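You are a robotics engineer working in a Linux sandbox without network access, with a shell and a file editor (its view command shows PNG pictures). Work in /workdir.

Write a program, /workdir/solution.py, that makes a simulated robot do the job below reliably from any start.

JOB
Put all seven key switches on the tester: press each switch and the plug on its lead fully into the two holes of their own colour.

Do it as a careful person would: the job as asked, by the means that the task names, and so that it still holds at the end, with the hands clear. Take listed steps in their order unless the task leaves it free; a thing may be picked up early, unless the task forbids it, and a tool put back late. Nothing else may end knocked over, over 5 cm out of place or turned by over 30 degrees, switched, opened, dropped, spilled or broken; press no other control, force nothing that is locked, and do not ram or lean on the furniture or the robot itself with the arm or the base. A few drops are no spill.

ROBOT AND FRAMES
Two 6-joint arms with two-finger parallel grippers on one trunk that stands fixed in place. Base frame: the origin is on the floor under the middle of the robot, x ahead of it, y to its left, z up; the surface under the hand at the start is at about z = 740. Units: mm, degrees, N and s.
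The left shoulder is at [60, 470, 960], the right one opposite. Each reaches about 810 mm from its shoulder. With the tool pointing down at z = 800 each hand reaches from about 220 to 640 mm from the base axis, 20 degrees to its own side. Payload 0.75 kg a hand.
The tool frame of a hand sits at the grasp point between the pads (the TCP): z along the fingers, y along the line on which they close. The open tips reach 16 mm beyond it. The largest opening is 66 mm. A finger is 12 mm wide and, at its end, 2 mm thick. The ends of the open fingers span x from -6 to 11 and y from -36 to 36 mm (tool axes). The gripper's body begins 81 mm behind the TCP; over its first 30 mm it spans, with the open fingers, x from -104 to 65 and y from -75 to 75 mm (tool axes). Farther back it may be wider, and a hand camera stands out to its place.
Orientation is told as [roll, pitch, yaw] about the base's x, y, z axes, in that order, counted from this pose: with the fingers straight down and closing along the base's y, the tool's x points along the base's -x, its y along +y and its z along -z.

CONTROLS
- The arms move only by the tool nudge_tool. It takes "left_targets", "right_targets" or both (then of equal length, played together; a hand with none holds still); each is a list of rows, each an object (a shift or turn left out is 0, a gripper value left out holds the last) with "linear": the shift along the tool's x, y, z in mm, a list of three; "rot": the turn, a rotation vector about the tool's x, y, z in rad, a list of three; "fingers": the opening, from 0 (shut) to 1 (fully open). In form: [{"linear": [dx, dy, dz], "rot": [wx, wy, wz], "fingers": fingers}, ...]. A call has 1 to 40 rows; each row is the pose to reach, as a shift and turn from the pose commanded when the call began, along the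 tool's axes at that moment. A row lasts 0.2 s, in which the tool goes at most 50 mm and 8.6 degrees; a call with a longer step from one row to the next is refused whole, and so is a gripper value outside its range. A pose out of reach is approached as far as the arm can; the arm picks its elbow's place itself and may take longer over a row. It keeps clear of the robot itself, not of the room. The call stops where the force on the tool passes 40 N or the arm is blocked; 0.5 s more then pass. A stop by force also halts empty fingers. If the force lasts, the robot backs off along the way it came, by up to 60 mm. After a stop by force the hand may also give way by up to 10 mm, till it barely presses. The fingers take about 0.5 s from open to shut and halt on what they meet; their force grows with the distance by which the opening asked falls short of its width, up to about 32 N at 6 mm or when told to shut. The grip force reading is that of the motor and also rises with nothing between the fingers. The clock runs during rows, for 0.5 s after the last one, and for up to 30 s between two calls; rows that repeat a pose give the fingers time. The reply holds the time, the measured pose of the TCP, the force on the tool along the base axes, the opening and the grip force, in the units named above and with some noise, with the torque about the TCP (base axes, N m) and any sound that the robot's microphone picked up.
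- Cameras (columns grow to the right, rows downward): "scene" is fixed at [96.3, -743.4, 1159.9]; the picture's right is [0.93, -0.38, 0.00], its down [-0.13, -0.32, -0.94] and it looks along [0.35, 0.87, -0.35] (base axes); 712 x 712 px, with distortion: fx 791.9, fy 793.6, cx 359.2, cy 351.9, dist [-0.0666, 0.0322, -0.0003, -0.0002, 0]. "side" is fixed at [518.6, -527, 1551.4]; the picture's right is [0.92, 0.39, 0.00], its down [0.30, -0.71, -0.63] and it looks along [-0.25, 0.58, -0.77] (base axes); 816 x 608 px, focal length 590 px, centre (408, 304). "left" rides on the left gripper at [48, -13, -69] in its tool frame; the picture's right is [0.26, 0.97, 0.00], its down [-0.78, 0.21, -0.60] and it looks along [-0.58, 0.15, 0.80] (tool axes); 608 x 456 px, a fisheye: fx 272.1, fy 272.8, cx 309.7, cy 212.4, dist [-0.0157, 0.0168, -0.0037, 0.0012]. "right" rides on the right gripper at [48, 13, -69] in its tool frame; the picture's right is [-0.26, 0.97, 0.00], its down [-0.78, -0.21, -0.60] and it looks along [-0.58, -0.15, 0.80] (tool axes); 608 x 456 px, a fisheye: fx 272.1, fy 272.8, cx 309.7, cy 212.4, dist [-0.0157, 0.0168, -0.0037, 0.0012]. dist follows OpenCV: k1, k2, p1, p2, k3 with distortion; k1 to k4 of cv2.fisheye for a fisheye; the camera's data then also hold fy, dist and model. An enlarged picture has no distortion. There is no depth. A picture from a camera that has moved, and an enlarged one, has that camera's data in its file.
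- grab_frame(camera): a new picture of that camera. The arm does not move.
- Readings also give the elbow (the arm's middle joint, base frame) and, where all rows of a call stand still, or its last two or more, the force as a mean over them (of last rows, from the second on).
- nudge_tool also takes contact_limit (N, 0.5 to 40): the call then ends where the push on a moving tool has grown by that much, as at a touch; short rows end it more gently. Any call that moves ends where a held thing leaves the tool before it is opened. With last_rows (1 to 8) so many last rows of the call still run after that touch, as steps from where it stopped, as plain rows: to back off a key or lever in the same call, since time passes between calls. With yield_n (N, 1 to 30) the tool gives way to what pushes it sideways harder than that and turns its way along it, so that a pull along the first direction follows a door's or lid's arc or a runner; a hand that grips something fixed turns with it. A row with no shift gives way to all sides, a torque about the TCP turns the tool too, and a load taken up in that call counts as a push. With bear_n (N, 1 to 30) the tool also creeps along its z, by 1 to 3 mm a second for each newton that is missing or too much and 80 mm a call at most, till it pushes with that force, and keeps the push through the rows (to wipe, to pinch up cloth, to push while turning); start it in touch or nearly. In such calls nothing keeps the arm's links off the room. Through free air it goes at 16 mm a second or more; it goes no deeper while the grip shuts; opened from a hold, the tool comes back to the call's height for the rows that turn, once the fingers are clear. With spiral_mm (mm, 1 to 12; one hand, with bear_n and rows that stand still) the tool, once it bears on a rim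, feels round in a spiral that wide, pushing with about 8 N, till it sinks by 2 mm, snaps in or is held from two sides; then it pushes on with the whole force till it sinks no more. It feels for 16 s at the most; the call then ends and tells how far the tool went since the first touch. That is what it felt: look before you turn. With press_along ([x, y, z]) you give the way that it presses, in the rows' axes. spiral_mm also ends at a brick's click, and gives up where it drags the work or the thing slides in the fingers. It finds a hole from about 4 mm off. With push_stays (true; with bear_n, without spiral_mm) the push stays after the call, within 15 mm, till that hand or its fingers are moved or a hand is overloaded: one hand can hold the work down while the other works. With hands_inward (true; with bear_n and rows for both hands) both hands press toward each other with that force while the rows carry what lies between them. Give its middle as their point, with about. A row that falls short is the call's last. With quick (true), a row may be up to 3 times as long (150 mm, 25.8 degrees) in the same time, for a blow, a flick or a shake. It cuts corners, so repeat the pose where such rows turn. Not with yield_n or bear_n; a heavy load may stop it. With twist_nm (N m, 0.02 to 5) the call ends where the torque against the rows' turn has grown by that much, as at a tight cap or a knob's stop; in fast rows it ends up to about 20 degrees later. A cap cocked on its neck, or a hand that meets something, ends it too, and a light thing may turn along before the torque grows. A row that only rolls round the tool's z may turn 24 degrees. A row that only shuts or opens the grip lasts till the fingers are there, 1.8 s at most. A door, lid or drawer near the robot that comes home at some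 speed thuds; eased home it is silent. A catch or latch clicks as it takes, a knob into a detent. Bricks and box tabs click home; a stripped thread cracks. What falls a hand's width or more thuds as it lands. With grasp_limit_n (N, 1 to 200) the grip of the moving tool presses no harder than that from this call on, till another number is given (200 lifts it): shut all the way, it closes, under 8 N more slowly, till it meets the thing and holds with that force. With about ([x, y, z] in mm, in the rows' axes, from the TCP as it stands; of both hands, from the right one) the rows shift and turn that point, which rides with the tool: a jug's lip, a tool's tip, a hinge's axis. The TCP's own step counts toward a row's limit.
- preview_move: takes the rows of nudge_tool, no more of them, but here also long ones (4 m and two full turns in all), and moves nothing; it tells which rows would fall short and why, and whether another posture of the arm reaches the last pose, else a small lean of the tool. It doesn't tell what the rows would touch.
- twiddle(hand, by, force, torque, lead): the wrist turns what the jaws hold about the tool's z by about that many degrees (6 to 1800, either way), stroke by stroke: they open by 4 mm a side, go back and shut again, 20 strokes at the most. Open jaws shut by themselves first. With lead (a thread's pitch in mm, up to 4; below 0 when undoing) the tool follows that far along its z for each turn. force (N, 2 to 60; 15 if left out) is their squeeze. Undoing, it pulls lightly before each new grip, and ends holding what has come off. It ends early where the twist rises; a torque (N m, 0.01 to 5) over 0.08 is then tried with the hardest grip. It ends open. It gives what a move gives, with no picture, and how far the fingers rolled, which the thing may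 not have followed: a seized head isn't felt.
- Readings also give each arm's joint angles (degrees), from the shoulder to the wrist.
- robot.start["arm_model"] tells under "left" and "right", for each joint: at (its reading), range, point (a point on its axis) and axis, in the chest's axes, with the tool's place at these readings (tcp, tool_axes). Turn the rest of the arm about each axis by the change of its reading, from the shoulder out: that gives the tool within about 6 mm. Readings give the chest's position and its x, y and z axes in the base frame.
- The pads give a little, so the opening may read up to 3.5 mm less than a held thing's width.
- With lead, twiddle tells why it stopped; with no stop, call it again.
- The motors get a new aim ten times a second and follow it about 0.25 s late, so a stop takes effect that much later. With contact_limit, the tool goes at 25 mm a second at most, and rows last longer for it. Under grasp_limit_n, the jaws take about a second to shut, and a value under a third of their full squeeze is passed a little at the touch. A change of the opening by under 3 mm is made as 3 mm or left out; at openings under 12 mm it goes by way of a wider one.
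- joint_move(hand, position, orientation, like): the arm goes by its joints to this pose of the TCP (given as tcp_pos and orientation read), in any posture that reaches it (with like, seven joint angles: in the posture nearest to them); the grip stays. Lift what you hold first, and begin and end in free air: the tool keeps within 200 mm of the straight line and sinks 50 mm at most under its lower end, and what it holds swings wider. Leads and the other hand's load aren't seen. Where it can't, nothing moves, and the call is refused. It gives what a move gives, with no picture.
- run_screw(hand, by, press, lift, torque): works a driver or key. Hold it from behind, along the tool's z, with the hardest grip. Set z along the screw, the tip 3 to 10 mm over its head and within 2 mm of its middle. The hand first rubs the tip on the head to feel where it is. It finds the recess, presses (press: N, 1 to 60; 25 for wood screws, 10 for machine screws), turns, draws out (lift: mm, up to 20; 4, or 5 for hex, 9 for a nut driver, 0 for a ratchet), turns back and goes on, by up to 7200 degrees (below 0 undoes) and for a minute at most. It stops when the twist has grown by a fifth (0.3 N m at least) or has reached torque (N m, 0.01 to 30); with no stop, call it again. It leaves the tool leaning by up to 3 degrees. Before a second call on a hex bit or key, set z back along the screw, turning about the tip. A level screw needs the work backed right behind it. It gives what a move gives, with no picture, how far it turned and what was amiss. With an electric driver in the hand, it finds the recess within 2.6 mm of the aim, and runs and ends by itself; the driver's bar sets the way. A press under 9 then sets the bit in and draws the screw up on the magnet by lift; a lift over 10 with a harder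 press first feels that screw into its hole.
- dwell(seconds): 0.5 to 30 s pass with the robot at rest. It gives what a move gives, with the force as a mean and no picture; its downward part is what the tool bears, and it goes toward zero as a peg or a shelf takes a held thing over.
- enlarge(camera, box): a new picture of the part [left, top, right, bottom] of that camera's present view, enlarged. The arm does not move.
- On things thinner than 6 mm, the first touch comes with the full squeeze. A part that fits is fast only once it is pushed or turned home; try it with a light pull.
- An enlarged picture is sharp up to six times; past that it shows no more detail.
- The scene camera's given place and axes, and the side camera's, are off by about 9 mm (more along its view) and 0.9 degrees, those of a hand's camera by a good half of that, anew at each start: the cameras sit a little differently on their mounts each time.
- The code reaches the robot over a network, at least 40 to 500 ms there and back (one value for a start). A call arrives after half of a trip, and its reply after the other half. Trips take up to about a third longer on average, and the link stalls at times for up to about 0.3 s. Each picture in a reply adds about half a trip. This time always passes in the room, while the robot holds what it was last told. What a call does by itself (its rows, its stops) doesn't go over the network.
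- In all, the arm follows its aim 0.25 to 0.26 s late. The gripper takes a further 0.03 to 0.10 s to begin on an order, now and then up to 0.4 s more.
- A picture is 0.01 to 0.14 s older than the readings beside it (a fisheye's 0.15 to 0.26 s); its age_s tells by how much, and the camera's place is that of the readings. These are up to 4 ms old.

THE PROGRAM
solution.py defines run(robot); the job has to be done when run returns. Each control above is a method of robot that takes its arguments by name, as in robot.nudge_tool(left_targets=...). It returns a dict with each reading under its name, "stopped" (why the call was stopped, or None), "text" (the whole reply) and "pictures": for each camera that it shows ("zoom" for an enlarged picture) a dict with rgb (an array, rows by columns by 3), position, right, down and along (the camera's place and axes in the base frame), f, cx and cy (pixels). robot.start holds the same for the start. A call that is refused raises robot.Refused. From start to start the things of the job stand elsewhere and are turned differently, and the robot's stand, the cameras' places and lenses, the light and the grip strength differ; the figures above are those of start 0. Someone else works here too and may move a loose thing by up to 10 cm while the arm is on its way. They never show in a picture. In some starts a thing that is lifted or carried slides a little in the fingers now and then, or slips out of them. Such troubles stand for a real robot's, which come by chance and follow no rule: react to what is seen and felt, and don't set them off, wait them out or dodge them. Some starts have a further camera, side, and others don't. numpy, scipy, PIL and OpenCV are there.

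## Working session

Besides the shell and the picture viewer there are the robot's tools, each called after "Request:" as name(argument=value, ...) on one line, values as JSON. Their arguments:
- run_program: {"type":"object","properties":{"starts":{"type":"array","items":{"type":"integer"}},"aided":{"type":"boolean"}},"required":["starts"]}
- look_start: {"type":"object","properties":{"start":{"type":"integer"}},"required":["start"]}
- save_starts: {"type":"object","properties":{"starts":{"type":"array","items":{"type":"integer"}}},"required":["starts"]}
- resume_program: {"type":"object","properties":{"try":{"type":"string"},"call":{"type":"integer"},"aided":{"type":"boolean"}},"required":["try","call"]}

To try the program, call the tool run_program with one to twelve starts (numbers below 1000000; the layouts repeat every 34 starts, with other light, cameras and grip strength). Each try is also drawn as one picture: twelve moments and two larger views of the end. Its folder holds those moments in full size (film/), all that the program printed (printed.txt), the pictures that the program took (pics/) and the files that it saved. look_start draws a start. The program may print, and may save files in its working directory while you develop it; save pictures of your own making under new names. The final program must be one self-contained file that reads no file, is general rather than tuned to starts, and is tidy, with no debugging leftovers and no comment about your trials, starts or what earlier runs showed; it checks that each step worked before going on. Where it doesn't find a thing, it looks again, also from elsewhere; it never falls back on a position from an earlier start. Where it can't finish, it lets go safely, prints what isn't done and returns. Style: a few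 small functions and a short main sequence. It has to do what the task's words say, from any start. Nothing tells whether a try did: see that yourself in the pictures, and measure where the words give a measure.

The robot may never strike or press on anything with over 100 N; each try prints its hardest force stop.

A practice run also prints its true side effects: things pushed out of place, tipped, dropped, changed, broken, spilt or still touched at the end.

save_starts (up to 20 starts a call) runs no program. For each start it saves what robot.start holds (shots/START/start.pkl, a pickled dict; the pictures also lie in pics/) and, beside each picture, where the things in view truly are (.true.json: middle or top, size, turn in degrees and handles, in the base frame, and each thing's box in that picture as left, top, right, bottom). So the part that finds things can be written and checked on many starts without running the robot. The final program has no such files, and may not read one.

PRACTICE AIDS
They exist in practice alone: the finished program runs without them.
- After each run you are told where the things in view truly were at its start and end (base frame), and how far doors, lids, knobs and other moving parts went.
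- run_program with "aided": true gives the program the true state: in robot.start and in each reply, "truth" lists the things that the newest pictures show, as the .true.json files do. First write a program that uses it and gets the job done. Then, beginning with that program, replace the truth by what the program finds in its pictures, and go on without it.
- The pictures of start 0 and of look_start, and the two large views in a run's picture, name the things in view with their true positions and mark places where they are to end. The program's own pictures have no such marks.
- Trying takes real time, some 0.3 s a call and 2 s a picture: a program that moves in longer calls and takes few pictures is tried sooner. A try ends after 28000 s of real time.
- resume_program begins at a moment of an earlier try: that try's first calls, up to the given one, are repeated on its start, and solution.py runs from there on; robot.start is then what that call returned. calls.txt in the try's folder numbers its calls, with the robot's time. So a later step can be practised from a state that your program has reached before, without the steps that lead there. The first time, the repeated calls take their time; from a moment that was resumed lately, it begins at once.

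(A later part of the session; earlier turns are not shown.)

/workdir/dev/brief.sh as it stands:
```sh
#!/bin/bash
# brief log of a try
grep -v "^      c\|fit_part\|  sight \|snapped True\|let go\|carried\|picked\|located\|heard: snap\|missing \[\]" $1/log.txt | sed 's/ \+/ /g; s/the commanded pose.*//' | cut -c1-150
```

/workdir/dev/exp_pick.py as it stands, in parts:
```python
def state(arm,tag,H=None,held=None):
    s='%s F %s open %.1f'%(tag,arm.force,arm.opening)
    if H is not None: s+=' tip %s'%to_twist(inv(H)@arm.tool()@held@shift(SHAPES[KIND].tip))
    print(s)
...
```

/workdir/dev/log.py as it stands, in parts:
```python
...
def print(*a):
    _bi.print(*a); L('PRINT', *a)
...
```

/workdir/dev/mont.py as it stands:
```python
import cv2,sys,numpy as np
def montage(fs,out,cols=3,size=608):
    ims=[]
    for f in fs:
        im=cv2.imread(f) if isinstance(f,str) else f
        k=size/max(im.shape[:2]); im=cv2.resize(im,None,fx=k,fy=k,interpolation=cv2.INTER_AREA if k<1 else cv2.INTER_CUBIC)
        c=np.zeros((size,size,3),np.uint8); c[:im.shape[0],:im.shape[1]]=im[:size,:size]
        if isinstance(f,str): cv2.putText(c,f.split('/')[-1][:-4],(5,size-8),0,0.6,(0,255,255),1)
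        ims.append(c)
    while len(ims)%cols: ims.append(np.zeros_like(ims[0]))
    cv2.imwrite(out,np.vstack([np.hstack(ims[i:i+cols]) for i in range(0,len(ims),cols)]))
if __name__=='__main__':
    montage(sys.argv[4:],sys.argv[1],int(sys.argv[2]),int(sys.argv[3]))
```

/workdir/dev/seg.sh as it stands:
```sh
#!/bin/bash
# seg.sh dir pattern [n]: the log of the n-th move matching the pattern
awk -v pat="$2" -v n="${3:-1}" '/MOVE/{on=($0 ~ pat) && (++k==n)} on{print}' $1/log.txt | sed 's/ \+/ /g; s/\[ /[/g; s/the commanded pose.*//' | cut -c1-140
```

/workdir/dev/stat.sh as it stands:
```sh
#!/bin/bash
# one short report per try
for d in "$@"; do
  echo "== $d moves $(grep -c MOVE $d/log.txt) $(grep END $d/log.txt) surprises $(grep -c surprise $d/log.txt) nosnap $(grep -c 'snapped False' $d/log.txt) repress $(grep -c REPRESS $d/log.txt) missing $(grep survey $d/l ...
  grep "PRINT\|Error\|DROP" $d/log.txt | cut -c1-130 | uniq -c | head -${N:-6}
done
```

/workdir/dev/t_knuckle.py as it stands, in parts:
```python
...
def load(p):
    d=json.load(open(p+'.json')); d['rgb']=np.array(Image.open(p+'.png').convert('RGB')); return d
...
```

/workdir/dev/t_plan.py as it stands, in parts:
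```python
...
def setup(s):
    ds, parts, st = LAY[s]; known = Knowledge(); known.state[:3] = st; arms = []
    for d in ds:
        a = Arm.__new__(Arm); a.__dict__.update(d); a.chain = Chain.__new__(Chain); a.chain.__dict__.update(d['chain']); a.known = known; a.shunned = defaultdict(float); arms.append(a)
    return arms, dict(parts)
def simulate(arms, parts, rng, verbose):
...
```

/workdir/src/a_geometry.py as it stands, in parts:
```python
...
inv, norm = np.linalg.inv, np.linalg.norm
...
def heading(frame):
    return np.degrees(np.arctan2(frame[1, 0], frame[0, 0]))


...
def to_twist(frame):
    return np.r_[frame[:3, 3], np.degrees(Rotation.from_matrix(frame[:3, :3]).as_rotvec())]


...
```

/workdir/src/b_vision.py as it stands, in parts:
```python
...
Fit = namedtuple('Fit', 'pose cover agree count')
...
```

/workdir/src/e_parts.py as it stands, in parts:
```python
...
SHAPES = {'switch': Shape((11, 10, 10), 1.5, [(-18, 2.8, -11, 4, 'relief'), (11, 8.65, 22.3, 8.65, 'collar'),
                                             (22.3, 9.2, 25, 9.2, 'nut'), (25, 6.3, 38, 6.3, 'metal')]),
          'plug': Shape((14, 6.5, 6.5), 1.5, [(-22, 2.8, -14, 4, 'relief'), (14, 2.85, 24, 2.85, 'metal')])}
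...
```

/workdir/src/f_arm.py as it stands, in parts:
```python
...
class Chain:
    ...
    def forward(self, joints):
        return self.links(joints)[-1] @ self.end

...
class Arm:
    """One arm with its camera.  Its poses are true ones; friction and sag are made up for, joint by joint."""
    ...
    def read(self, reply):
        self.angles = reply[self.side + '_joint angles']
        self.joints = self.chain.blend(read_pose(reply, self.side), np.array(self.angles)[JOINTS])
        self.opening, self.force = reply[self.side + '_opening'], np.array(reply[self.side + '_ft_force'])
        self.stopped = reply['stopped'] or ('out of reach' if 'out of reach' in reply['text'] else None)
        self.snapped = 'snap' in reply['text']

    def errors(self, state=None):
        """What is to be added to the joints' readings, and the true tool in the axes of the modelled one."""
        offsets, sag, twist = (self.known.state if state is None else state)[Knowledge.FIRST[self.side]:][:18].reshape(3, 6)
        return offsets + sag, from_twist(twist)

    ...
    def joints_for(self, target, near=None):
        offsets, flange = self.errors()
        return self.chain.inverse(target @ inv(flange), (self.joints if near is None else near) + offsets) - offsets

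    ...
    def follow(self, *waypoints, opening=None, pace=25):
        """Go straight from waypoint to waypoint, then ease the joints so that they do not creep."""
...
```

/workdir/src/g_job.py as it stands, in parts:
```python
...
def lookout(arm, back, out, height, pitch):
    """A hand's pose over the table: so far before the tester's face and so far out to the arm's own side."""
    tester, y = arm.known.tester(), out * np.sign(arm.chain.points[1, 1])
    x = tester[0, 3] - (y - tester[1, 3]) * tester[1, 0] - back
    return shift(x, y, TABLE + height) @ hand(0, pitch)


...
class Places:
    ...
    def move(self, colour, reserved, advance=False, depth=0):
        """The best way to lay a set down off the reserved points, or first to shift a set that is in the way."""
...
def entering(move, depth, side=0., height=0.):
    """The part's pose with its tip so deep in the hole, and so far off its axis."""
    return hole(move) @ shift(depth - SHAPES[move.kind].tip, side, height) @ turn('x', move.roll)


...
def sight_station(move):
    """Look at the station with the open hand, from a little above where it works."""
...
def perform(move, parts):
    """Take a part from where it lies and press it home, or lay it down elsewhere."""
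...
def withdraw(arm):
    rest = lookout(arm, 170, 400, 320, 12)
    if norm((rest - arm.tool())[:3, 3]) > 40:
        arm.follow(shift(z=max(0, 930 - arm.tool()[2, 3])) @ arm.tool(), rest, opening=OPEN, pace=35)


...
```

Request:
run_program(starts=[22,24,25,26,27,28,29,30,32,33])

```text
start 22: the program ran to its end; ended at 1567 s after 713 calls; force stops 0; side effects: none; picture: runs/030_start22/film.png
truly, at the start (base frame, mm): red switch lead middle [374.0, -168.0, 744.0]; red key switch middle [427.0, -122.0, 750.0], turned -71.0 degrees; red test plug middle [447.0, -170.0, 746.0], turned -71.0 degrees; white switch lead middle [299.0, 282.0, 744.0]; white key switch middle [351.0, 331.0, 750.0], turned -69.0 degrees; white test plug middle [371.0, 283.0, 746.0], turned -69.0 degrees; green switch lead middle [292.0, -253.0, 744.0]; green key switch middle [346.0, -208.0, 750.0], turned -74.0 degrees; green test plug middle [366.0, -255.0, 746.0], turned -71.0 degrees; orange switch lead middle [347.0, 220.0, 744.0]; orange key switch middle [419.0, 222.0, 750.0], turned -110.0 degrees; orange test plug middle [402.0, 173.0, 746.0], turned -110.0 degrees; blue switch lead middle [316.0, -398.0, 744.0]; blue key switch middle [377.0, -361.0, 750.0], turned -80.0 degrees; blue test plug middle [387.0, -412.0, 746.0], turned -80.0 degrees; yellow switch lead middle [337.0, -45.0, 744.0]
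truly, at the end (base frame, mm): red switch lead middle [443.0, 231.0, 765.0]; red key switch middle [508.0, 250.0, 777.0], turned -91.0 degrees; red test plug middle [508.0, 210.0, 777.0], turned -90.0 degrees; white switch lead middle [441.0, 146.0, 766.0]; white key switch middle [506.0, 166.0, 777.0], turned -91.0 degrees; white test plug middle [507.0, 126.0, 777.0], turned -91.0 degrees; green switch lead middle [439.0, 63.0, 766.0]; green key switch middle [505.0, 82.0, 777.0], turned -91.0 degrees; green test plug middle [506.0, 42.0, 777.0], turned -91.0 degrees; orange switch lead middle [438.0, -24.0, 765.0]; orange key switch middle [503.0, -2.0, 777.0], turned -91.0 degrees; orange test plug middle [504.0, -42.0, 777.0], turned -90.0 degrees; blue switch lead middle [436.0, -104.0, 766.0]; blue key switch middle [502.0, -86.0, 777.0], turned -91.0 degrees; blue test plug middle [502.0, -126.0, 777.0], turned -91.0 degrees; yellow switch lead middle [435.0, -189.0, 766.0]

start 24: the program ran to its end; ended at 2913 s after 1205 calls; force stops 0; side effects: none; picture: runs/030_start24/film.png
truly, at the start (base frame, mm): red switch lead middle [372.0, -148.0, 744.0]; red key switch middle [413.0, -90.0, 750.0], turned -57.0 degrees; red test plug middle [443.0, -132.0, 746.0], turned -57.0 degrees; white switch lead middle [415.0, 401.0, 744.0]; white key switch middle [484.0, 384.0, 750.0], turned -126.0 degrees; white test plug middle [455.0, 341.0, 746.0], turned -126.0 degrees; green switch lead middle [368.0, -235.0, 744.0]; green key switch middle [438.0, -217.0, 750.0], turned -98.0 degrees; green test plug middle [432.0, -269.0, 746.0], turned -98.0 degrees; orange switch lead middle [370.0, 167.0, 744.0]; orange key switch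 middle [425.0, 168.0, 750.0], turned -93.0 degrees; orange test plug middle [425.0, 115.0, 746.0], turned -93.0 degrees; blue switch lead middle [326.0, -368.0, 744.0]; blue key switch middle [362.0, -306.0, 750.0], turned -52.0 degrees; blue test plug middle [395.0, -346.0, 746.0], turned -52.0 degrees; yellow switch lead middle [242.0, 20.0, 744.0]
truly, at the end (base frame, mm): red switch lead middle [410.0, 246.0, 766.0]; red key switch middle [474.0, 267.0, 777.0], turned -89.0 degrees; red test plug middle [477.0, 227.0, 777.0], turned -89.0 degrees; white switch lead middle [411.0, 160.0, 766.0]; white key switch middle [475.0, 183.0, 777.0], turned -89.0 degrees; white test plug middle [478.0, 142.0, 777.0], turned -89.0 degrees; green switch lead middle [412.0, 78.0, 765.0]; green key switch middle [476.0, 98.0, 777.0], turned -89.0 degrees; green test plug middle [479.0, 58.0, 777.0], turned -89.0 degrees; orange switch lead middle [422.0, 16.0, 771.0]; orange key switch middle [478.0, 15.0, 777.0], turned -89.0 degrees; orange test plug middle [480.0, -25.0, 777.0], turned -89.0 degrees; blue switch lead middle [415.0, -89.0, 766.0]; blue key switch middle [479.0, -69.0, 777.0], turned -90.0 degrees; blue test plug middle [481.0, -109.0, 777.0], turned -89.0 degrees; yellow switch lead middle [415.0, -175.0, 767.0]
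the left arm was stopped: stopped in row 6 (left hand): the held thing left the tool; the commanded pose is now the measured one
the left arm was stopped: out of reach
the orange switch did not go in
the orange switch did not go in

start 25: the program ran to its end; ended at 1615 s after 748 calls; force stops 0; side effects: none; picture: runs/030_start25/film.png
truly, at the start (base frame, mm): red switch lead middle [338.0, -169.0, 744.0]; red key switch middle [396.0, -128.0, 750.0], turned -77.0 degrees; red test plug middle [410.0, -179.0, 746.0], turned -77.0 degrees; white switch lead middle [405.0, 214.0, 744.0]; white key switch middle [471.0, 221.0, 750.0], turned -97.0 degrees; white test plug middle [466.0, 169.0, 746.0], turned -97.0 degrees; green switch lead middle [315.0, -286.0, 744.0]; green key switch middle [369.0, -239.0, 750.0], turned -71.0 degrees; green test plug middle [387.0, -288.0, 746.0], turned -71.0 degrees; orange switch lead middle [303.0, 165.0, 744.0]; orange key switch middle [367.0, 198.0, 750.0], turned -85.0 degrees; orange test plug middle [373.0, 146.0, 746.0], turned -85.0 degrees; blue switch lead middle [426.0, -404.0, 744.0]; blue key switch middle [470.0, -348.0, 750.0], turned -61.0 degrees; blue test plug middle [497.0, -393.0, 746.0], turned -61.0 degrees; yellow switch lead middle [400.0, 2.0, 744.0]
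truly, at the end (base frame, mm): red switch lead middle [450.0, 231.0, 765.0]; red key switch middle [515.0, 251.0, 777.0], turned -91.0 degrees; red test plug middle [516.0, 210.0, 777.0], turned -91.0 degrees; white switch lead middle [450.0, 158.0, 765.0]; white key switch middle [513.0, 167.0, 777.0], turned -91.0 degrees; white test plug middle [514.0, 126.0, 777.0], turned -91.0 degrees; green switch lead middle [447.0, 65.0, 765.0]; green key switch middle [511.0, 83.0, 777.0], turned -92.0 degrees; green test plug middle [512.0, 42.0, 777.0], turned -91.0 degrees; orange switch lead middle [445.0, -18.0, 765.0]; orange key switch middle [509.0, -1.0, 777.0], turned -92.0 degrees; orange test plug middle [510.0, -41.0, 777.0], turned -91.0 degrees; blue switch lead middle [443.0, -103.0, 766.0]; blue key switch middle [507.0, -85.0, 777.0], turned -92.0 degrees; blue test plug middle [508.0, -125.0, 777.0], turned -91.0 degrees; yellow switch lead middle [441.0, -189.0, 766.0]
the right arm was stopped: out of reach

start 26: the program ran to its end; ended at 1647 s after 874 calls; force stops 0; side effects: none; picture: runs/030_start26/film.png
truly, at the start (base frame, mm): red switch lead middle [336.0, -120.0, 744.0]; red key switch middle [396.0, -83.0, 750.0], turned -80.0 degrees; red test plug middle [407.0, -133.0, 746.0], turned -80.0 degrees; white switch lead middle [278.0, 401.0, 744.0]; white key switch middle [349.0, 392.0, 750.0], turned -120.0 degrees; white test plug middle [325.0, 346.0, 746.0], turned -120.0 degrees; green switch lead middle [255.0, -205.0, 744.0]; green key switch middle [320.0, -176.0, 750.0], turned -88.0 degrees; green test plug middle [324.0, -228.0, 746.0], turned -88.0 degrees; orange switch lead middle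 [276.0, 225.0, 744.0]; orange key switch middle [334.0, 268.0, 750.0], turned -76.0 degrees; orange test plug middle [348.0, 218.0, 746.0], turned -76.0 degrees; blue switch lead middle [373.0, -328.0, 744.0]; blue key switch middle [442.0, -311.0, 750.0], turned -99.0 degrees; blue test plug middle [436.0, -363.0, 746.0], turned -99.0 degrees; yellow switch lead middle [309.0, 12.0, 744.0]
truly, at the end (base frame, mm): red switch lead middle [391.0, 295.0, 765.0]; red key switch middle [456.0, 313.0, 777.0], turned -92.0 degrees; red test plug middle [456.0, 273.0, 777.0], turned -92.0 degrees; white switch lead middle [388.0, 210.0, 764.0]; white key switch middle [453.0, 229.0, 777.0], turned -92.0 degrees; white test plug middle [454.0, 189.0, 777.0], turned -91.0 degrees; green switch lead middle [385.0, 125.0, 765.0]; green key switch middle [450.0, 145.0, 777.0], turned -92.0 degrees; green test plug middle [451.0, 105.0, 777.0], turned -91.0 degrees; orange switch lead middle [383.0, 41.0, 765.0]; orange key switch middle [448.0, 61.0, 777.0], turned -92.0 degrees; orange test plug middle [448.0, 21.0, 777.0], turned -92.0 degrees; blue switch lead middle [380.0, -41.0, 766.0]; blue key switch middle [445.0, -23.0, 777.0], turned -92.0 degrees; blue test plug middle [445.0, -63.0, 777.0], turned -92.0 degrees; yellow switch lead middle [377.0, -125.0, 765.0]

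start 27: the program ran to its end; ended at 1348 s after 745 calls; force stops 0; side effects: none; picture: runs/030_start27/film.png
truly, at the start (base frame, mm): red switch lead middle [365.0, -183.0, 744.0]; red key switch middle [412.0, -130.0, 750.0], turned -62.0 degrees; red test plug middle [438.0, -175.0, 746.0], turned -62.0 degrees; white switch lead middle [381.0, 317.0, 744.0]; white key switch middle [446.0, 346.0, 750.0], turned -88.0 degrees; white test plug middle [450.0, 294.0, 746.0], turned -88.0 degrees; green switch lead middle [302.0, -263.0, 744.0]; green key switch middle [360.0, -221.0, 750.0], turned -76.0 degrees; green test plug middle [374.0, -271.0, 746.0], turned -76.0 degrees; orange switch lead middle [387.0, 144.0, 744.0]; orange key switch middle [430.0, 202.0, 750.0], turned -59.0 degrees; orange test plug middle [458.0, 158.0, 746.0], turned -58.0 degrees; blue switch lead middle [383.0, -321.0, 744.0]; blue key switch middle [453.0, -329.0, 750.0], turned -119.0 degrees; blue test plug middle [430.0, -375.0, 746.0], turned -119.0 degrees; yellow switch lead middle [398.0, -4.0, 744.0]
truly, at the end (base frame, mm): red switch lead middle [450.0, 214.0, 766.0]; red key switch middle [515.0, 230.0, 777.0], turned -91.0 degrees; red test plug middle [515.0, 190.0, 777.0], turned -91.0 degrees; white switch lead middle [447.0, 126.0, 766.0]; white key switch middle [512.0, 146.0, 777.0], turned -92.0 degrees; white test plug middle [513.0, 106.0, 777.0], turned -91.0 degrees; green switch lead middle [445.0, 44.0, 766.0]; green key switch middle [510.0, 62.0, 777.0], turned -91.0 degrees; green test plug middle [511.0, 22.0, 777.0], turned -91.0 degrees; orange switch lead middle [443.0, -42.0, 765.0]; orange key switch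 middle [508.0, -22.0, 777.0], turned -92.0 degrees; orange test plug middle [508.0, -62.0, 777.0], turned -91.0 degrees; blue switch lead middle [441.0, -123.0, 766.0]; blue key switch middle [506.0, -106.0, 777.0], turned -91.0 degrees; blue test plug middle [506.0, -146.0, 777.0], turned -91.0 degrees; yellow switch lead middle [439.0, -209.0, 766.0]

start 28: the program ran to its end; ended at 1498 s after 705 calls; force stops 0; side effects: none; picture: runs/030_start28/film.png
truly, at the start (base frame, mm): red switch lead middle [263.0, 39.0, 744.0]; red key switch middle [334.0, 34.0, 750.0], turned -116.0 degrees; red test plug middle [313.0, -14.0, 746.0], turned -116.0 degrees; white switch lead middle [307.0, 436.0, 744.0]; white key switch middle [349.0, 494.0, 750.0], turned -59.0 degrees; white test plug middle [378.0, 451.0, 746.0], turned -59.0 degrees; green switch lead middle [237.0, -83.0, 744.0]; green key switch middle [307.0, -65.0, 750.0], turned -98.0 degrees; green test plug middle [301.0, -117.0, 746.0], turned -98.0 degrees; orange switch lead middle [345.0, 325.0, 744.0]; orange key switch middle [387.0, 382.0, 750.0], turned -59.0 degrees; orange test plug middle [415.0, 339.0, 746.0], turned -58.0 degrees; blue switch lead middle [321.0, -183.0, 744.0]; blue key switch middle [392.0, -173.0, 750.0], turned -104.0 degrees; blue test plug middle [381.0, -224.0, 746.0], turned -104.0 degrees; yellow switch lead middle [255.0, 143.0, 744.0]
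truly, at the end (base frame, mm): red switch lead middle [383.0, 386.0, 765.0]; red key switch middle [445.0, 411.0, 777.0], turned -85.0 degrees; red test plug middle [450.0, 371.0, 777.0], turned -85.0 degrees; white switch lead middle [390.0, 301.0, 764.0]; white key switch middle [452.0, 327.0, 777.0], turned -86.0 degrees; white test plug middle [457.0, 287.0, 777.0], turned -85.0 degrees; green switch lead middle [395.0, 217.0, 767.0]; green key switch middle [459.0, 244.0, 777.0], turned -86.0 degrees; green test plug middle [463.0, 204.0, 777.0], turned -85.0 degrees; orange switch lead middle [403.0, 133.0, 765.0]; orange key switch middle [465.0, 160.0, 777.0], turned -86.0 degrees; orange test plug middle [470.0, 120.0, 777.0], turned -85.0 degrees; blue switch lead middle [409.0, 51.0, 766.0]; blue key switch middle [472.0, 76.0, 777.0], turned -85.0 degrees; blue test plug middle [477.0, 36.0, 777.0], turned -85.0 degrees; yellow switch lead middle [416.0, -35.0, 766.0]

start 29: the program ran to its end; ended at 1252 s after 671 calls; force stops 0; side effects: none; picture: runs/030_start29/film.png
truly, at the start (base frame, mm): red switch lead middle [301.0, -176.0, 744.0]; red key switch middle [356.0, -132.0, 750.0], turned -73.0 degrees; red test plug middle [373.0, -181.0, 746.0], turned -73.0 degrees; white switch lead middle [440.0, 394.0, 744.0]; white key switch middle [512.0, 396.0, 750.0], turned -111.0 degrees; white test plug middle [495.0, 347.0, 746.0], turned -111.0 degrees; green switch lead middle [400.0, -279.0, 744.0]; green key switch middle [466.0, -251.0, 750.0], turned -90.0 degrees; green test plug middle [468.0, -303.0, 746.0], turned -90.0 degrees; orange switch lead middle [283.0, 219.0, 744.0]; orange key switch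 middle [355.0, 225.0, 750.0], turned -108.0 degrees; orange test plug middle [341.0, 175.0, 746.0], turned -107.0 degrees; blue switch lead middle [440.0, -458.0, 744.0]; blue key switch middle [477.0, -397.0, 750.0], turned -53.0 degrees; blue test plug middle [510.0, -438.0, 746.0], turned -53.0 degrees; yellow switch lead middle [329.0, -30.0, 744.0]
truly, at the end (base frame, mm): red switch lead middle [431.0, 239.0, 765.0]; red key switch middle [495.0, 260.0, 777.0], turned -90.0 degrees; red test plug middle [497.0, 220.0, 777.0], turned -89.0 degrees; white switch lead middle [431.0, 154.0, 766.0]; white key switch middle [496.0, 176.0, 777.0], turned -90.0 degrees; white test plug middle [498.0, 136.0, 777.0], turned -89.0 degrees; green switch lead middle [432.0, 72.0, 766.0]; green key switch middle [497.0, 92.0, 777.0], turned -90.0 degrees; green test plug middle [499.0, 52.0, 777.0], turned -89.0 degrees; orange switch lead middle [433.0, -15.0, 765.0]; orange key switch middle [497.0, 8.0, 777.0], turned -90.0 degrees; orange test plug middle [499.0, -32.0, 777.0], turned -89.0 degrees; blue switch lead middle [433.0, -96.0, 766.0]; blue key switch middle [497.0, -76.0, 777.0], turned -90.0 degrees; blue test plug middle [500.0, -116.0, 777.0], turned -89.0 degrees; yellow switch lead middle [434.0, -182.0, 766.0]

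start 30: the program ran to its end; ended at 1298 s after 675 calls; force stops 0; side effects: none; picture: runs/030_start30/film.png
truly, at the start (base frame, mm): red switch lead middle [298.0, -159.0, 744.0]; red key switch middle [356.0, -118.0, 750.0], turned -77.0 degrees; red test plug middle [370.0, -169.0, 746.0], turned -77.0 degrees; white switch lead middle [355.0, 429.0, 744.0]; white key switch middle [426.0, 422.0, 750.0], turned -118.0 degrees; white test plug middle [404.0, 375.0, 746.0], turned -118.0 degrees; green switch lead middle [228.0, -228.0, 744.0]; green key switch middle [299.0, -238.0, 750.0], turned -120.0 degrees; green test plug middle [275.0, -284.0, 746.0], turned -120.0 degrees; orange switch lead middle [253.0, 233.0, 744.0]; orange key switch middle [322.0, 215.0, 750.0], turned -127.0 degrees; orange test plug middle [292.0, 173.0, 746.0], turned -127.0 degrees; blue switch lead middle [240.0, -399.0, 744.0]; blue key switch middle [307.0, -375.0, 750.0], turned -93.0 degrees; blue test plug middle [306.0, -427.0, 746.0], turned -93.0 degrees; yellow switch lead middle [225.0, 3.0, 744.0]
truly, at the end (base frame, mm): red switch lead middle [369.0, 257.0, 765.0]; red key switch middle [434.0, 273.0, 777.0], turned -94.0 degrees; red test plug middle [434.0, 233.0, 777.0], turned -93.0 degrees; white switch lead middle [364.0, 172.0, 766.0]; white key switch middle [430.0, 189.0, 777.0], turned -94.0 degrees; white test plug middle [429.0, 149.0, 777.0], turned -93.0 degrees; green switch lead middle [359.0, 89.0, 766.0]; green key switch middle [425.0, 105.0, 777.0], turned -93.0 degrees; green test plug middle [424.0, 65.0, 777.0], turned -93.0 degrees; orange switch lead middle [354.0, 4.0, 765.0]; orange key switch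 middle [419.0, 21.0, 777.0], turned -94.0 degrees; orange test plug middle [418.0, -19.0, 777.0], turned -94.0 degrees; blue switch lead middle [348.0, -78.0, 766.0]; blue key switch middle [414.0, -62.0, 777.0], turned -94.0 degrees; blue test plug middle [413.0, -103.0, 777.0], turned -93.0 degrees; yellow switch lead middle [343.0, -163.0, 766.0]

start 32: the program ran to its end; ended at 1675 s after 716 calls; force stops 0; side effects: none; picture: runs/030_start32/film.png
truly, at the start (base frame, mm): red switch lead middle [316.0, -142.0, 744.0]; red key switch middle [382.0, -115.0, 750.0], turned -90.0 degrees; red test plug middle [383.0, -167.0, 746.0], turned -90.0 degrees; white switch lead middle [241.0, 284.0, 742.0]; white key switch middle [310.0, 300.0, 750.0], turned -100.0 degrees; white test plug middle [303.0, 248.0, 746.0], turned -100.0 degrees; green switch lead middle [298.0, -277.0, 744.0]; green key switch middle [358.0, -239.0, 750.0], turned -80.0 degrees; green test plug middle [369.0, -290.0, 746.0], turned -80.0 degrees; orange switch lead middle [363.0, 181.0, 744.0]; orange key switch middle [420.0, 225.0, 750.0], turned -75.0 degrees; orange test plug middle [435.0, 175.0, 746.0], turned -75.0 degrees; blue switch lead middle [278.0, -344.0, 744.0]; blue key switch middle [349.0, -343.0, 750.0], turned -112.0 degrees; blue test plug middle [332.0, -392.0, 746.0], turned -112.0 degrees; yellow switch lead middle [328.0, -28.0, 744.0]
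truly, at the end (base frame, mm): red switch lead middle [407.0, 205.0, 765.0]; red key switch middle [468.0, 233.0, 777.0], turned -83.0 degrees; red test plug middle [474.0, 193.0, 777.0], turned -83.0 degrees; white switch lead middle [416.0, 120.0, 766.0]; white key switch middle [478.0, 149.0, 777.0], turned -84.0 degrees; white test plug middle [484.0, 110.0, 777.0], turned -83.0 degrees; green switch lead middle [425.0, 39.0, 766.0]; green key switch middle [487.0, 66.0, 777.0], turned -84.0 degrees; green test plug middle [494.0, 26.0, 777.0], turned -83.0 degrees; orange switch lead middle [436.0, -48.0, 765.0]; orange key switch middle [497.0, -18.0, 777.0], turned -84.0 degrees; orange test plug middle [503.0, -57.0, 777.0], turned -83.0 degrees; blue switch lead middle [445.0, -130.0, 766.0]; blue key switch middle [507.0, -101.0, 777.0], turned -83.0 degrees; blue test plug middle [513.0, -141.0, 777.0], turned -83.0 degrees; yellow switch lead middle [455.0, -213.0, 765.0]

start 33: the program ran to its end; ended at 1615 s after 768 calls; force stops 0; side effects: none; picture: runs/030_start33/film.png
truly, at the start (base frame, mm): red switch lead middle [323.0, -45.0, 744.0]; red key switch middle [393.0, -31.0, 750.0], turned -101.0 degrees; red test plug middle [385.0, -83.0, 746.0], turned -101.0 degrees; white switch lead middle [418.0, 489.0, 744.0]; white key switch middle [490.0, 491.0, 750.0], turned -110.0 degrees; white test plug middle [474.0, 442.0, 746.0], turned -110.0 degrees; green switch lead middle [389.0, -157.0, 744.0]; green key switch middle [459.0, -141.0, 750.0], turned -100.0 degrees; green test plug middle [452.0, -193.0, 746.0], turned -100.0 degrees; orange switch lead middle [286.0, 294.0, 744.0]; orange key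 switch middle [353.0, 319.0, 750.0], turned -92.0 degrees; orange test plug middle [353.0, 267.0, 746.0], turned -92.0 degrees; blue switch lead middle [289.0, -236.0, 744.0]; blue key switch middle [360.0, -233.0, 750.0], turned -110.0 degrees; blue test plug middle [344.0, -283.0, 746.0], turned -109.0 degrees; yellow switch lead middle [356.0, 40.0, 744.0]
truly, at the end (base frame, mm): red switch lead middle [432.0, 348.0, 767.0]; red key switch middle [497.0, 368.0, 777.0], turned -90.0 degrees; red test plug middle [499.0, 328.0, 777.0], turned -90.0 degrees; white switch lead middle [432.0, 262.0, 767.0]; white key switch middle [497.0, 284.0, 777.0], turned -90.0 degrees; white test plug middle [499.0, 244.0, 777.0], turned -90.0 degrees; green switch lead middle [433.0, 179.0, 765.0]; green key switch middle [497.0, 200.0, 777.0], turned -90.0 degrees; green test plug middle [499.0, 160.0, 777.0], turned -90.0 degrees; orange switch lead middle [433.0, 95.0, 765.0]; orange key switch middle [498.0, 116.0, 777.0], turned -90.0 degrees; orange test plug middle [499.0, 76.0, 777.0], turned -90.0 degrees; blue switch lead middle [433.0, 13.0, 766.0]; blue key switch middle [498.0, 32.0, 777.0], turned -90.0 degrees; blue test plug middle [499.0, -8.0, 777.0], turned -90.0 degrees; yellow switch lead middle [433.0, -74.0, 767.0]
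```

```bash
cd /workdir; dev/stat.sh runs/030_*; dev/brief.sh runs/030_start24 | grep -v "shortfall" | cut -c1-140 | uniq -c | head -50
```

```text
== runs/030_start22 moves 19 [c713 t1566 f190] END surprises 0 nosnap 0 repress 0 missing 0 maxshort -0.25 1.21 
== runs/030_start24 moves 21 [c1205 t2913 f363] END surprises 0 nosnap 0 repress 0 missing 0 maxshort None 1.03 
      1 PRINT the left arm was stopped: stopped in row 6 (left hand): the held thing left the tool; the commanded pose is now the measured
      1 PRINT the left arm was stopped: out of reach
      2 PRINT the orange switch did not go in
== runs/030_start25 moves 21 [c748 t1615 f204] END surprises 0 nosnap 0 repress 0 missing 0 maxshort -0.59 0.18 
      1 PRINT the right arm was stopped: out of reach
== runs/030_start26 moves 21 [c874 t1647 f276] END surprises 0 nosnap 0 repress 0 missing 0 maxshort -0.29 0.33 
== runs/030_start27 moves 17 [c745 t1348 f232] END surprises 0 nosnap 0 repress 0 missing 0 maxshort -0.31 0.85 
== runs/030_start28 moves 18 [c705 t1498 f210] END surprises 0 nosnap 0 repress 0 missing 0 maxshort -0.64 0.49 
== runs/030_start29 moves 19 [c671 t1252 f196] END surprises 0 nosnap 0 repress 0 missing 0 maxshort -0.50 1.23 
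== runs/030_start30 moves 19 [c675 t1298 f188] END surprises 0 nosnap 0 repress 0 missing 0 maxshort -0.25 1.21 
== runs/030_start32 moves 18 [c716 t1675 f185] END surprises 0 nosnap 0 repress 1 missing 0 maxshort -0.65 1.43 
== runs/030_start33 moves 19 [c768 t1615 f236] END surprises 0 nosnap 0 repress 0 missing 0 maxshort -0.85 0.68 
      1 [c18 t38 f8] MOVE left orange switch p15 cost 0.28 (423 166 750 | 1) to (546 492 750 | -40) roll 0
      1  ~ 26 stopped in row 6 (left hand): the held thing left the tool; 
      1 PRINT the left arm was stopped: stopped in row 6 (left hand): the held thing left the tool; 
      1 [c42 t88 f16] MOVE left orange switch p40 cost 0.94 (427 160 750 | -3) to (326 492 750 | -40) roll 0
      1 [c66 t147 f22] MOVE left purple switch p-15 cost 1.82 (328 168 750 | -23) to (266 -68 750 | 40) roll 0
      1 [c106 t238 f36] MOVE right red switch p20 cost 0.96 (405 -100 750 | 31) to (426 -48 750 | 0) roll 0
      1 [c147 t328 f50] MOVE left red switch p40 cost 0.68 (426 -46 750 | -7) HOME (468 260 777 | 0) roll 15
      1 [c199 t436 f68] MOVE left red plug p10 cost 0.10 (450 194 746 | -22) HOME (480 220 777 | 0) roll 0
      1 [c250 t530 f86] MOVE left white switch p10 cost 0.04 (485 381 750 | -39) HOME (469 176 777 | 0) roll 0
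      1 [c303 t639 f104] MOVE left white plug p25 cost 0.03 (460 112 746 | -6) HOME (480 136 777 | 0) roll 5
      1 [c354 t733 f122] MOVE right green switch p35 cost 0.83 (428 -222 750 | -16) HOME (469 92 777 | 0) roll 25
      1 [c412 t857 f140] MOVE left green plug p30 cost 0.37 (451 33 747 | -21) HOME (480 52 777 | 0) roll 0
      1 [c462 t951 f158] MOVE left orange switch p40 cost 0.18 (326 494 750 | -45) HOME (469 8 777 | 0) roll -15
      1  ~ 465 left hand out of reach, approached as far as the arm can: row 16 (row 16: the arm can't take that pose from this posture; short by 39
      1 PRINT the left arm was stopped: out of reach
      1 [c498 t1034 f173] MOVE left orange switch p30 cost 0.52 (325 493 750 | -45) HOME (469 9 777 | 0) roll -15
      1 PRINT the orange switch did not go in
      1 [c640 t1560 f199] MOVE left orange switch p25 cost 0.82 (396 -34 750 | -58) HOME (469 9 777 | 0) roll -15
      1 PRINT the orange switch did not go in
      1 [c780 t2052 f225] MOVE right orange switch p5 cost 0.79 (400 -27 750 | -57) HOME (468 8 777 | 0) roll 25
      1 [c843 t2189 f243] MOVE right orange plug p40 cost 0.32 (439 -34 747 | -8) HOME (480 -31 777 | 0) roll 10
      1 [c894 t2288 f261] MOVE right blue switch p5 cost 0.31 (352 -316 750 | 40) HOME (470 -75 777 | 0) roll 25
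      1 [c953 t2413 f279] MOVE right blue plug p20 cost 0.00 (442 -142 747 | -28) HOME (481 -115 777 | 0) roll 5
      1 [c1004 t2513 f297] MOVE right yellow switch p15 cost 0.62 (294 55 750 | 11) HOME (470 -159 777 | 0) roll 0
      1 [c1058 t2627 f315] MOVE right yellow plug p15 cost 0.00 (453 -224 747 | -9) HOME (481 -198 777 | 0) roll 5
      1 [c1110 t2726 f333] MOVE right purple switch p5 cost 0.52 (275 -80 750 | 42) HOME (470 -242 777 | 0) roll 0
      1 [c1147 t2805 f343] MOVE right purple plug p10 cost 0.10 (457 -304 746 | -14) HOME (482 -282 777 | 0) roll 0
      1 [c1205 t2913 f363] END
```

```bash
cd /workdir && dev/seg.sh runs/030_start24 "orange switch" 1 | head -24; echo; dev/seg.sh runs/030_start24 "orange switch" 3 | head; echo; dev/seg.sh runs/030_start24 "orange switch" 4 | head -50; grep -h "^ *46[3-6]" runs/030_start24/calls.txt | cut -c1-300
```

```text
[c18 t38 f8] MOVE left orange switch p15 cost 0.28 (423 166 750 | 1) to (546 492 750 | -40) roll 0
 fit_part f9 agree 0.85 [-3.14 -2.93 -1.74 -0.22 0.8 -4.4 ]
 fit_part f10 agree 0.88 [-0.37 -0.07 0.46 0.03 -0.04 -0.05]
[c22 t46 f10] located; tilt 1 off [-3.5 -2.98 -1.27 -0.19 0.77 -4.45]
[c25 t52 f10] picked; opening 18.9 off [-0.2 0. -0.47] force [-2.8 2.7 0.3]
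 ~ 26 stopped in row 6 (left hand): the held thing left the tool; 
PRINT the left arm was stopped: stopped in row 6 (left hand): the held thing left the tool; 
[c42 t88 f16] survey 14 missing [] tester [494.28 -11.82 -0.02]

[c462 t951 f158] MOVE left orange switch p40 cost 0.18 (326 494 750 | -45) HOME (469 8 777 | 0) roll -15
 sight f159 agree 1.00 n 272 tool moved [0.05 -0.09 0.53]
 ~ 465 left hand out of reach, approached as far as the arm can: row 16 (row 16: the arm can't take that pose from this posture; short by 39
PRINT the left arm was stopped: out of reach
[c498 t1034 f173] survey 8 missing [] tester [493.86 -11.39 0.05]

[c498 t1034 f173] MOVE left orange switch p30 cost 0.52 (325 493 750 | -45) HOME (469 9 777 | 0) roll -15
 sight f174 agree 1.00 n 249 tool moved [-0.13 -0.08 0.41]
 fit_part f175 agree 0.85 [-0.78 2.16 -0.47 0.23 -0.19 1.71]
 fit_part f176 agree 0.96 [0.1 -0.21 -0.12 -0.26 -0.2 -0.16]
[c504 t1048 f176] located; tilt 0 off [-0.67 1.96 -0.58 -0.03 -0.4 1.54]
[c507 t1053 f176] picked; opening 18.9 off [-1.23 0. -0.31] force [-0.9 -1.3 1. ]
[c510 t1073 f176] carried; opening 18.9
 c511 follow tip [-80.77 -70.64 14.72] F [5.8 10.1 -1.4] op 18.9
 fit_part f177 agree 0.93 [1.13 0.93 0.23 0.57 -0.26 -0.01]
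 sight f177 agree 0.99 n 97 tool moved [0.42 0.69 0.33]
 c513 follow tip [-70.99 -71.32 11.1 ] F [5.7 9.9 0.3] op 18.9
 fit_part f178 agree 0.93 [-0.35 0.33 -0.81 0.18 -0.01 -0.07]
 sight f178 agree 0.94 n 98 tool moved [-0.06 0.06 0.07]
 c516 follow tip [-65.31 -73.34 14.11] F [6.5 7.2 0. ] op 18.9
 c517 follow tip [-77.73 -68.75 2.28] F [5.9 -0.3 -1.5] op 18.9
 c518 follow tip [-78.34 -62.59 -2.97] F [10.8 7.7 -5.8] op 18.9
 c519 follow tip [-69.67 -67.12 6.14] F [8.2 7.7 -0.8] op 18.9
 c521 follow tip [-63.25 -70.47 11.8 ] F [4.9 8.2 0.2] op 18.9
 c522 follow tip [-78.75 -69.34 2.36] F [10.6 3.7 -5.3] op 18.9
 c523 follow tip [-78.66 -64.32 -1.35] F [10.7 5. -5.8] op 18.9
 c524 follow tip [-69.73 -67.01 6.44] F [5.9 9.4 -2. ] op 18.9
 c526 follow tip [-62.54 -70.83 13.32] F [6.8 6.7 -0.6] op 18.9
 c527 follow tip [-78.81 -69.97 3.48] F [7.6 6.4 -4.3] op 18.9
 c528 follow tip [-78.66 -63.85 0.51] F [9.5 7.3 -6.2] op 18.9
 c529 follow tip [-69.48 -67.48 9.06] F [4.1 11. -1.8] op 18.9
 c531 follow tip [-64.58 -69.22 10.71] F [3.4 10. -0.9] op 18.9
 c532 follow tip [-77.71 -70.66 7.34] F [8.5 4.5 -5.2] op 18.9
 c533 follow tip [-77.72 -65.67 5.93] F [13.3 6.5 -5.3] op 18.9
 fit_part f179 agree 0.94 [-0.33 0.65 -0.43 0.52 -0.34 0.16]
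 sight f179 agree 0.97 n 104 tool moved [0.29 0.11 0.12]
 c535 follow tip [-68.82 -66.37 6.87] F [11.6 5.9 -3. ] op 18.9
 fit_part f180 agree 0.89 [-0.63 0.25 -0.51 0.11 0.16 0.09]
 sight f180 agree 0.96 n 104 tool moved [0.14 0.14 -0.09]
 c538 follow tip [-61.64 -69.15 12.96] F [2.9 8.8 -1.1] op 18.9
 c539 follow tip [-75.77 -71.36 13.74] F [8.5 3.9 -4.3] op 18.9
 c540 follow tip [-76.19 -65.18 8.63] F [7.9 11.4 -3.5] op 18.9
 c541 follow tip [-69.34 -65.16 6.69] F [6.6 10. -2. ] op 18.9
 c543 follow tip [-62.33 -69.6 14.06] F [6.8 6.2 -0.9] op 18.9
 c544 follow tip [-75.23 -71.54 13.02] F [7.1 7.6 -3.4] op 18.9
 c545 follow tip [-76.05 -66.19 11.06] F [7.3 9.2 -5.2] op 18.9
 c546 follow tip [-69. -65.82 6.18] F [4.5 9.9 -3.6] op 18.9
 c548 follow tip [-62.44 -69.12 12.7 ] F [6.9 6.5 -2. ] op 18.9
 c549 follow tip [-74.52 -71.95 15.39] F [7. 6.9 -4.9] op 18.9
 c550 follow tip [-75.92 -65.39 11.21] F [8.8 9.5 -4.3] op 18.9
 c551 follow tip [-67.49 -66.58 8.43] F [6.1 8.6 -3.4] op 18.9
 c553 follow tip [-62.62 -70.11 14.11] F [6.6 5.5 -0.7] op 18.9
 c554 follow tip [-73.84 -71.61 16.16] F [7.8 6.4 -2.6] op 18.9
 c555 follow tip [-75.41 -64.75 9.63] F [8.9 9.2 -4.5] op 18.9
 fit_part f181 agree 0.92 [-0.62 0.17 -0.44 0.15 -0.2 0.18]
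 sight f181 agree 0.95 n 102 tool moved [0.02 -0.25 0.2 ]
463 956.5 s nudge_tool
464 956.8 s enlarge
465 961.3 s nudge_tool
466 962.4 s joint_move
```

```bash
cd /workdir && cat dev/common.py; python3 - <<'E'
import pickle,numpy as np
np.set_printoptions(precision=1,suppress=True,linewidth=200)
S=pickle.load(open('runs/030_start24/sights.pkl','rb'))
print(S[0]['chain']['limits'].T)
for s in S:
    if 440<s['call']<660 and s['side']=='left': print(s['call'],s['caller'],s['joints'])
E
```

```text
import sys,pickle,time,glob,json,os; sys.path.insert(0,'dev')
for _f in sorted(glob.glob('src/*.py')): exec(compile(open(_f).read(),_f,'exec'))
import mont
np.set_printoptions(precision=2,suppress=True,linewidth=200)
def rd(rep,side): return pose(Rotation.from_euler('xyz',rep[side+'_orientation'],degrees=True).as_matrix()@np.diag([-1,1,-1]),rep[side+'_tcp_pos'])
def canvas(v,k=2): return cv2.resize(v.rgb[:,:,::-1].astype(np.uint8),None,fx=k,fy=k)
def dots(im,v,pts,col=(255,255,0),k=2,r=20):
    for u in v.project(pts):
        if v.inside(u): cv2.circle(im,tuple(np.round((u*k+(k-1)/2)*16).astype(int).tolist()),r,col,-1,cv2.LINE_AA,4)
    return im
def draw(v,T,outline,im=None,col=(255,255,0),k=2):
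    if im is None: im=canvas(v,k)
    for p,_,_,_ in outline: dots(im,v,apply(T,p),col,k)
    return im
[[-175. -104.    2. -175. -105. -175.]
 [ 175.   70.  178.  175.  126.  175.]]
442 spot_parts [ 13.5 -25.3 115.   -4.2  80.5  11.5]
448 spot_parts [ 50.6   2.6  94.9 -10.4  77.4  49.7]
456 spot_parts [ 70.2   9.   90.7 -12.5  79.   69.9]
464 sight_station [ 57.7  37.9  80.5 -47.9  40.   93.3]
470 sighted [  79.8  -21.4  125.5 -175.   -28.6  170.1]
476 spot_parts [  65.1   -8.1   99.6 -175.   -69.9  172. ]
478 spot_parts [  18.7  -25.1  114.9 -175.   -73.7  171.9]
484 spot_parts [  51.1   -3.7  102.5 -175.   -63.4  171.5]
486 spot_parts [   6.8  -12.2  111.8 -175.   -64.9  171.8]
492 spot_parts [  72.2   -3.6  106.4 -175.   -57.9  171.4]
494 spot_parts [  32.7  -26.9  128.1 -175.   -61.5  171.7]
500 sight_station [  56.    32.9   88.2 -175.   -15.3  171.8]
512 sight_held [  55.4   41.4   90.1 -172.9   -5.3  168.3]
514 sight_held [  54.9   42.8   88.4 -173.7   -5.7  169.1]
534 sight_held [  55.    42.2   90.7 -172.6   -4.4  167.9]
536 sight_held [  54.5   42.8   89.  -173.    -5.5  168.4]
556 sight_held [  54.9   41.7   90.8 -172.6   -4.5  168. ]
558 sight_held [  54.4   42.8   88.7 -173.7   -6.   169.1]
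578 sight_held [  54.9   41.6   91.1 -172.3   -4.3  167.6]
580 sight_held [  54.6   42.7   89.1 -173.    -5.3  168.4]
609 sighted [  80.   -21.2  125.4 -174.9  -27.8  169.9]
615 sight_station [  56.2   32.5   88.6 -174.9  -15.3  171.2]
618 spot_parts [  64.8   -8.8  100.2 -175.   -69.1  171.4]
620 spot_parts [  13.9  -26.2  115.8 -175.   -73.8  171.8]
626 spot_parts [  53.5   -1.3   99.9 -175.   -63.2  171.8]
628 spot_parts [   8.   -12.4  111.7 -175.   -64.5  171.9]
634 spot_parts [  73.    -1.7  104.5 -175.   -57.6  172.1]
636 spot_parts [  33.6  -28.   128.1 -175.   -61.4  172.1]
642 sight_station [  54.3   34.3   82.7 -175.   -24.7  172.4]
656 sight_held [  54.6   42.4   85.2 -175.   -14.1  171.8]
658 sight_held [  52.9   44.2   81.8 -175.   -16.7  171.9]
```

```bash
cd /workdir && cat dev/t_plan.py dev/plan_all.sh dev/sub.py; dev/brief.sh runs/030_start25 | grep -B3 -A2 "out of reach" | cut -c1-200; grep -h "out of reach" runs/030_start25/log.txt
```

```text
exec(open('dev/common.py').read())
LAY = pickle.load(open('tmp/layouts.pkl', 'rb'))
def setup(s):
    ds, parts, st = LAY[s]; known = Knowledge(); known.state[:3] = st; arms = []
    for d in ds:
        a = Arm.__new__(Arm); a.__dict__.update(d); a.chain = Chain.__new__(Chain); a.chain.__dict__.update(d['chain']); a.known = known; a.shunned = defaultdict(float); arms.append(a)
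    return arms, dict(parts)
def simulate(arms, parts, rng, verbose):
    known = arms[0].known; known.table = table_bounds(known, parts); out = []; worst = 0
    for _ in range(40):
        if not parts: break
        t = time.time()
        try: m = next_move(arms, {k: f @ flat(*rng.normal(0, 1, 2), 0, rng.normal(0, 2)) for k, f in parts.items()})
        except Trouble as e: out.append('TROUBLE ' + str(e)); break
        f = parts[m.colour, m.kind]
        if verbose: print('%5s %6s %6s p%d cost %.2f' % (m.arm.side, m.colour, m.kind, m.pitch, m.cost), 'from', f[:2, 3].round(), round(heading(f)), 'HOME r%d' % m.roll if m.place is None else ('to', m.place[:2, 3].round(), round(heading(m.place))), '%.1fs' % (time.time() - t))
        if m.place is None:
            worst = max(worst, m.cost); known.seated[m.colour, m.kind] = m; del parts[m.colour, m.kind]
            if m.kind == 'switch': parts[m.colour, 'plug'] = known.seat(m.colour, 'switch') @ flat(rng.normal(-14, 7), rng.normal(-62, 6), -30.5, rng.normal(-15, 10)); out.append(m.colour[0].upper())
        else:
            out.append(m.colour[0] + ('!' if m.kind == 'plug' else '') + m.arm.side[0])
            parts[m.colour, m.kind] = m.place @ flat(*rng.normal(0, 2, 2), 0, rng.normal(-5, 4))
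            parts[m.colour, MATE[m.kind]] = m.place @ beside(m.kind) @ flat(*rng.normal(0, 6, 2), 0, rng.normal(0, 8))
    return len(known.seated), round(worst, 2), ' '.join(out)
if __name__ == '__main__':
    seed = int(sys.argv[1]); ids = eval(sys.argv[2])
    for s in ids:
        arms, parts = setup(s); rng = np.random.default_rng(seed * 100 + s); t = time.time()
        if seed: arms[0].known.state[:3] += rng.normal(0, 1, 3) * [3, 10, 1]
        print(s, arms[0].known.state[:3].round(), *simulate(arms, parts, rng, len(ids) == 1), '%.0fs' % (time.time() - t), flush=True)
export OMP_NUM_THREADS=1 OPENBLAS_NUM_THREADS=1
python3 dev/t_plan.py $1 "range(0,34,2)" > tmp/p0.txt 2>&1 & python3 dev/t_plan.py $1 "range(1,34,2)" > tmp/p1.txt 2>&1; wait
sort -n tmp/p0.txt tmp/p1.txt | sed 's/ \+/ /g'
def sub(p,a,b,n=1):
    p='/workdir/src/'+p
    t=open(p).read(); assert t.count(a)==n,(p,a,t.count(a)); open(p,'w').write(t.replace(a,b))
def cut(p,a,b,new):
    p='/workdir/src/'+p
    t=open(p).read(); i=t.index(a); j=t.index(b,i) if b else len(t); open(p,'w').write(t[:i]+new+t[j:])
[c19 t42 f8] MOVE left white switch p5 cost 0.16 (461 222 750 | -6) to (461 377 750 | 0) roll 0
[c44 t102 f14] MOVE left orange switch p30 cost 1.65 (355 192 750 | 0) to (361 -43 750 | -40) roll 0
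[c68 t162 f20] MOVE right red switch p40 cost 1.25 (379 -135 750 | 11) to (321 177 750 | 40) roll 0
 ~ 79 right hand out of reach, approached as far as the arm can: row 22 (row 22: the arm would meet the robot's body; short by 8.0 mm and 2.0 degrees)
PRINT the right arm was stopped: out of reach
[c102 t246 f28] MOVE left red switch p10 cost 0.01 (317 175 750 | 36) HOME (502 244 777 | -2) roll 0
[c128 t303 f34] shortfall red switch -0.27
      ~ 79 right hand out of reach, approached as far as the arm can: row 22 (row 22: the arm would meet the robot's body; short by 8.0 mm and 2.0 degrees)
PRINT the right arm was stopped: out of reach
```

```bash
cd /workdir && cat > dev/t_path.py <<'E'
exec(open('dev/t_plan.py').read().split("if __name__")[0])
import sys
REC = []
def _send(self, aims, opening=None):
    js = np.array(aims) - self.lags.mean(0); self.joints = js[-1]; self.aim = aims[-1]
    if opening is not None: self.opening = opening or 2 * SHAPES[self._k].half[1] - 1
    REC.append((sys._getframe(2).f_code.co_name, js))
Arm.send = _send
Arm.look = lambda self, *a: None
Arm.sight_tester = lambda self, *a: Fit(np.eye(4), np.eye(6), 1, 100) if Fit._fields[0] == 'pose' else None
def fit_part(arm, view, colour, kind, prior, spread): return Fit(prior, np.eye(6), 1, 100)
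def insert(move): move.arm.follow(entering(move, 10) @ inv(move.arm.held))
_jf = Arm.joints_for; MISS = []
def jf(self, target, near=None):
    j = _jf(self, target, near); o, fl = self.errors(); e = to_twist(inv(target) @ self.chain.forward(j + o) @ fl)
    MISS.append((norm(e[:3]), norm(e[3:]))); return j
Arm.joints_for = jf
_next = next_move; BAD = []; ALL = []
def next_move(arms, parts):
    m = _next(arms, parts); a = m.arm; a._k = m.kind
    a.lags = np.zeros((2, 6)); a.held = None; a.joints = np.array([20, -20, 110, 0, 80, 20.]) * [np.sign(a.chain.points[1, 1]) * 0 + 1, 1, 1, 1, 1, 1]
    a.joints = a.joints_for(lookout(a, 170, 400, 320, 12)); REC.clear(); MISS.clear()
    perform(m, parts); a.known.unchecked.clear()
    if m.place is None: sight_station(m)
    withdraw(a)
    js = np.vstack([j for _, j in REC]); names = sum([[n] * len(j) for n, j in REC], [])
    i = js[:, 4].argmin(); k = np.abs(js[:, 3]).argmax(); jump = np.abs(np.diff(js, axis=0)).max()
    row = (js[i, 4], names[i], abs(js[k, 3]), names[k], jump, *np.max(MISS, 0), m.arm.side, m.colour, m.kind, m.pitch, parts[m.colour, m.kind][:2, 3].round(), round(heading(parts[m.colour, m.kind])), None if m.place is None else (m.place[:2, 3].round(), round(heading(m.place))))
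    ALL.append(row)
    if row[0] < 9 or row[2] > 110 or jump > 25 or row[5] > 1: print('   j5 %.0f %s j4 %.0f %s jump %.0f miss %.1f %.1f' % row[:7], *row[7:])
    return m
seed = int(sys.argv[1]); ids = eval(sys.argv[2])
for s in ids:
    arms, parts = setup(s); rng = np.random.default_rng(seed * 100 + s)
    if seed: arms[0].known.state[:3] += rng.normal(0, 1, 3) * [3, 10, 1]
    r = simulate(arms, parts, rng, False)
    if r[0] < 14: print(s, r)
print(len(ALL), 'moves; j5 percentiles', np.percentile([r[0] for r in ALL], [0, 2, 10, 50]), 'turn miss', np.percentile([r[6] for r in ALL], [90, 98, 100]))
E
grep -n "Fit = \|^def refine\|^def search" -A1 src/b_vision.py; export OMP_NUM_THREADS=1 OPENBLAS_NUM_THREADS=1; (python3 dev/t_path.py 0 "range(0,34,2)" > tmp/p0.txt 2>&1 & python3 dev/t_path.py 0 "range(1,34,2)" > tmp/p1.txt 2>&1; wait); cat tmp/p0.txt tmp/p1.txt | cut -c1-170 | head -70
```

```text
70:def search(score, start, spread, rounds=7, count=300):
71-    """Cross-entropy search for the pose, near start, that scores best."""
--
118:Fit = namedtuple('Fit', 'pose cover agree count')
119-
--
121:def refine(view, start, prior, spread, outline, reaches):
122-    """Fit a pose (model to camera) to the picture's edges, and tell what share of how many points agrees."""
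314 moves; j5 percentiles [12.08 15.03 20.06 32.54] turn miss [0.   0.   0.05]
   j5 -79 carry j4 175 carry jump 117 miss 58.0 44.2 left yellow switch 40 [347. 499.] -57 None
319 moves; j5 percentiles [-78.72  14.44  20.96  32.06] turn miss [ 0.    0.   44.25]
```

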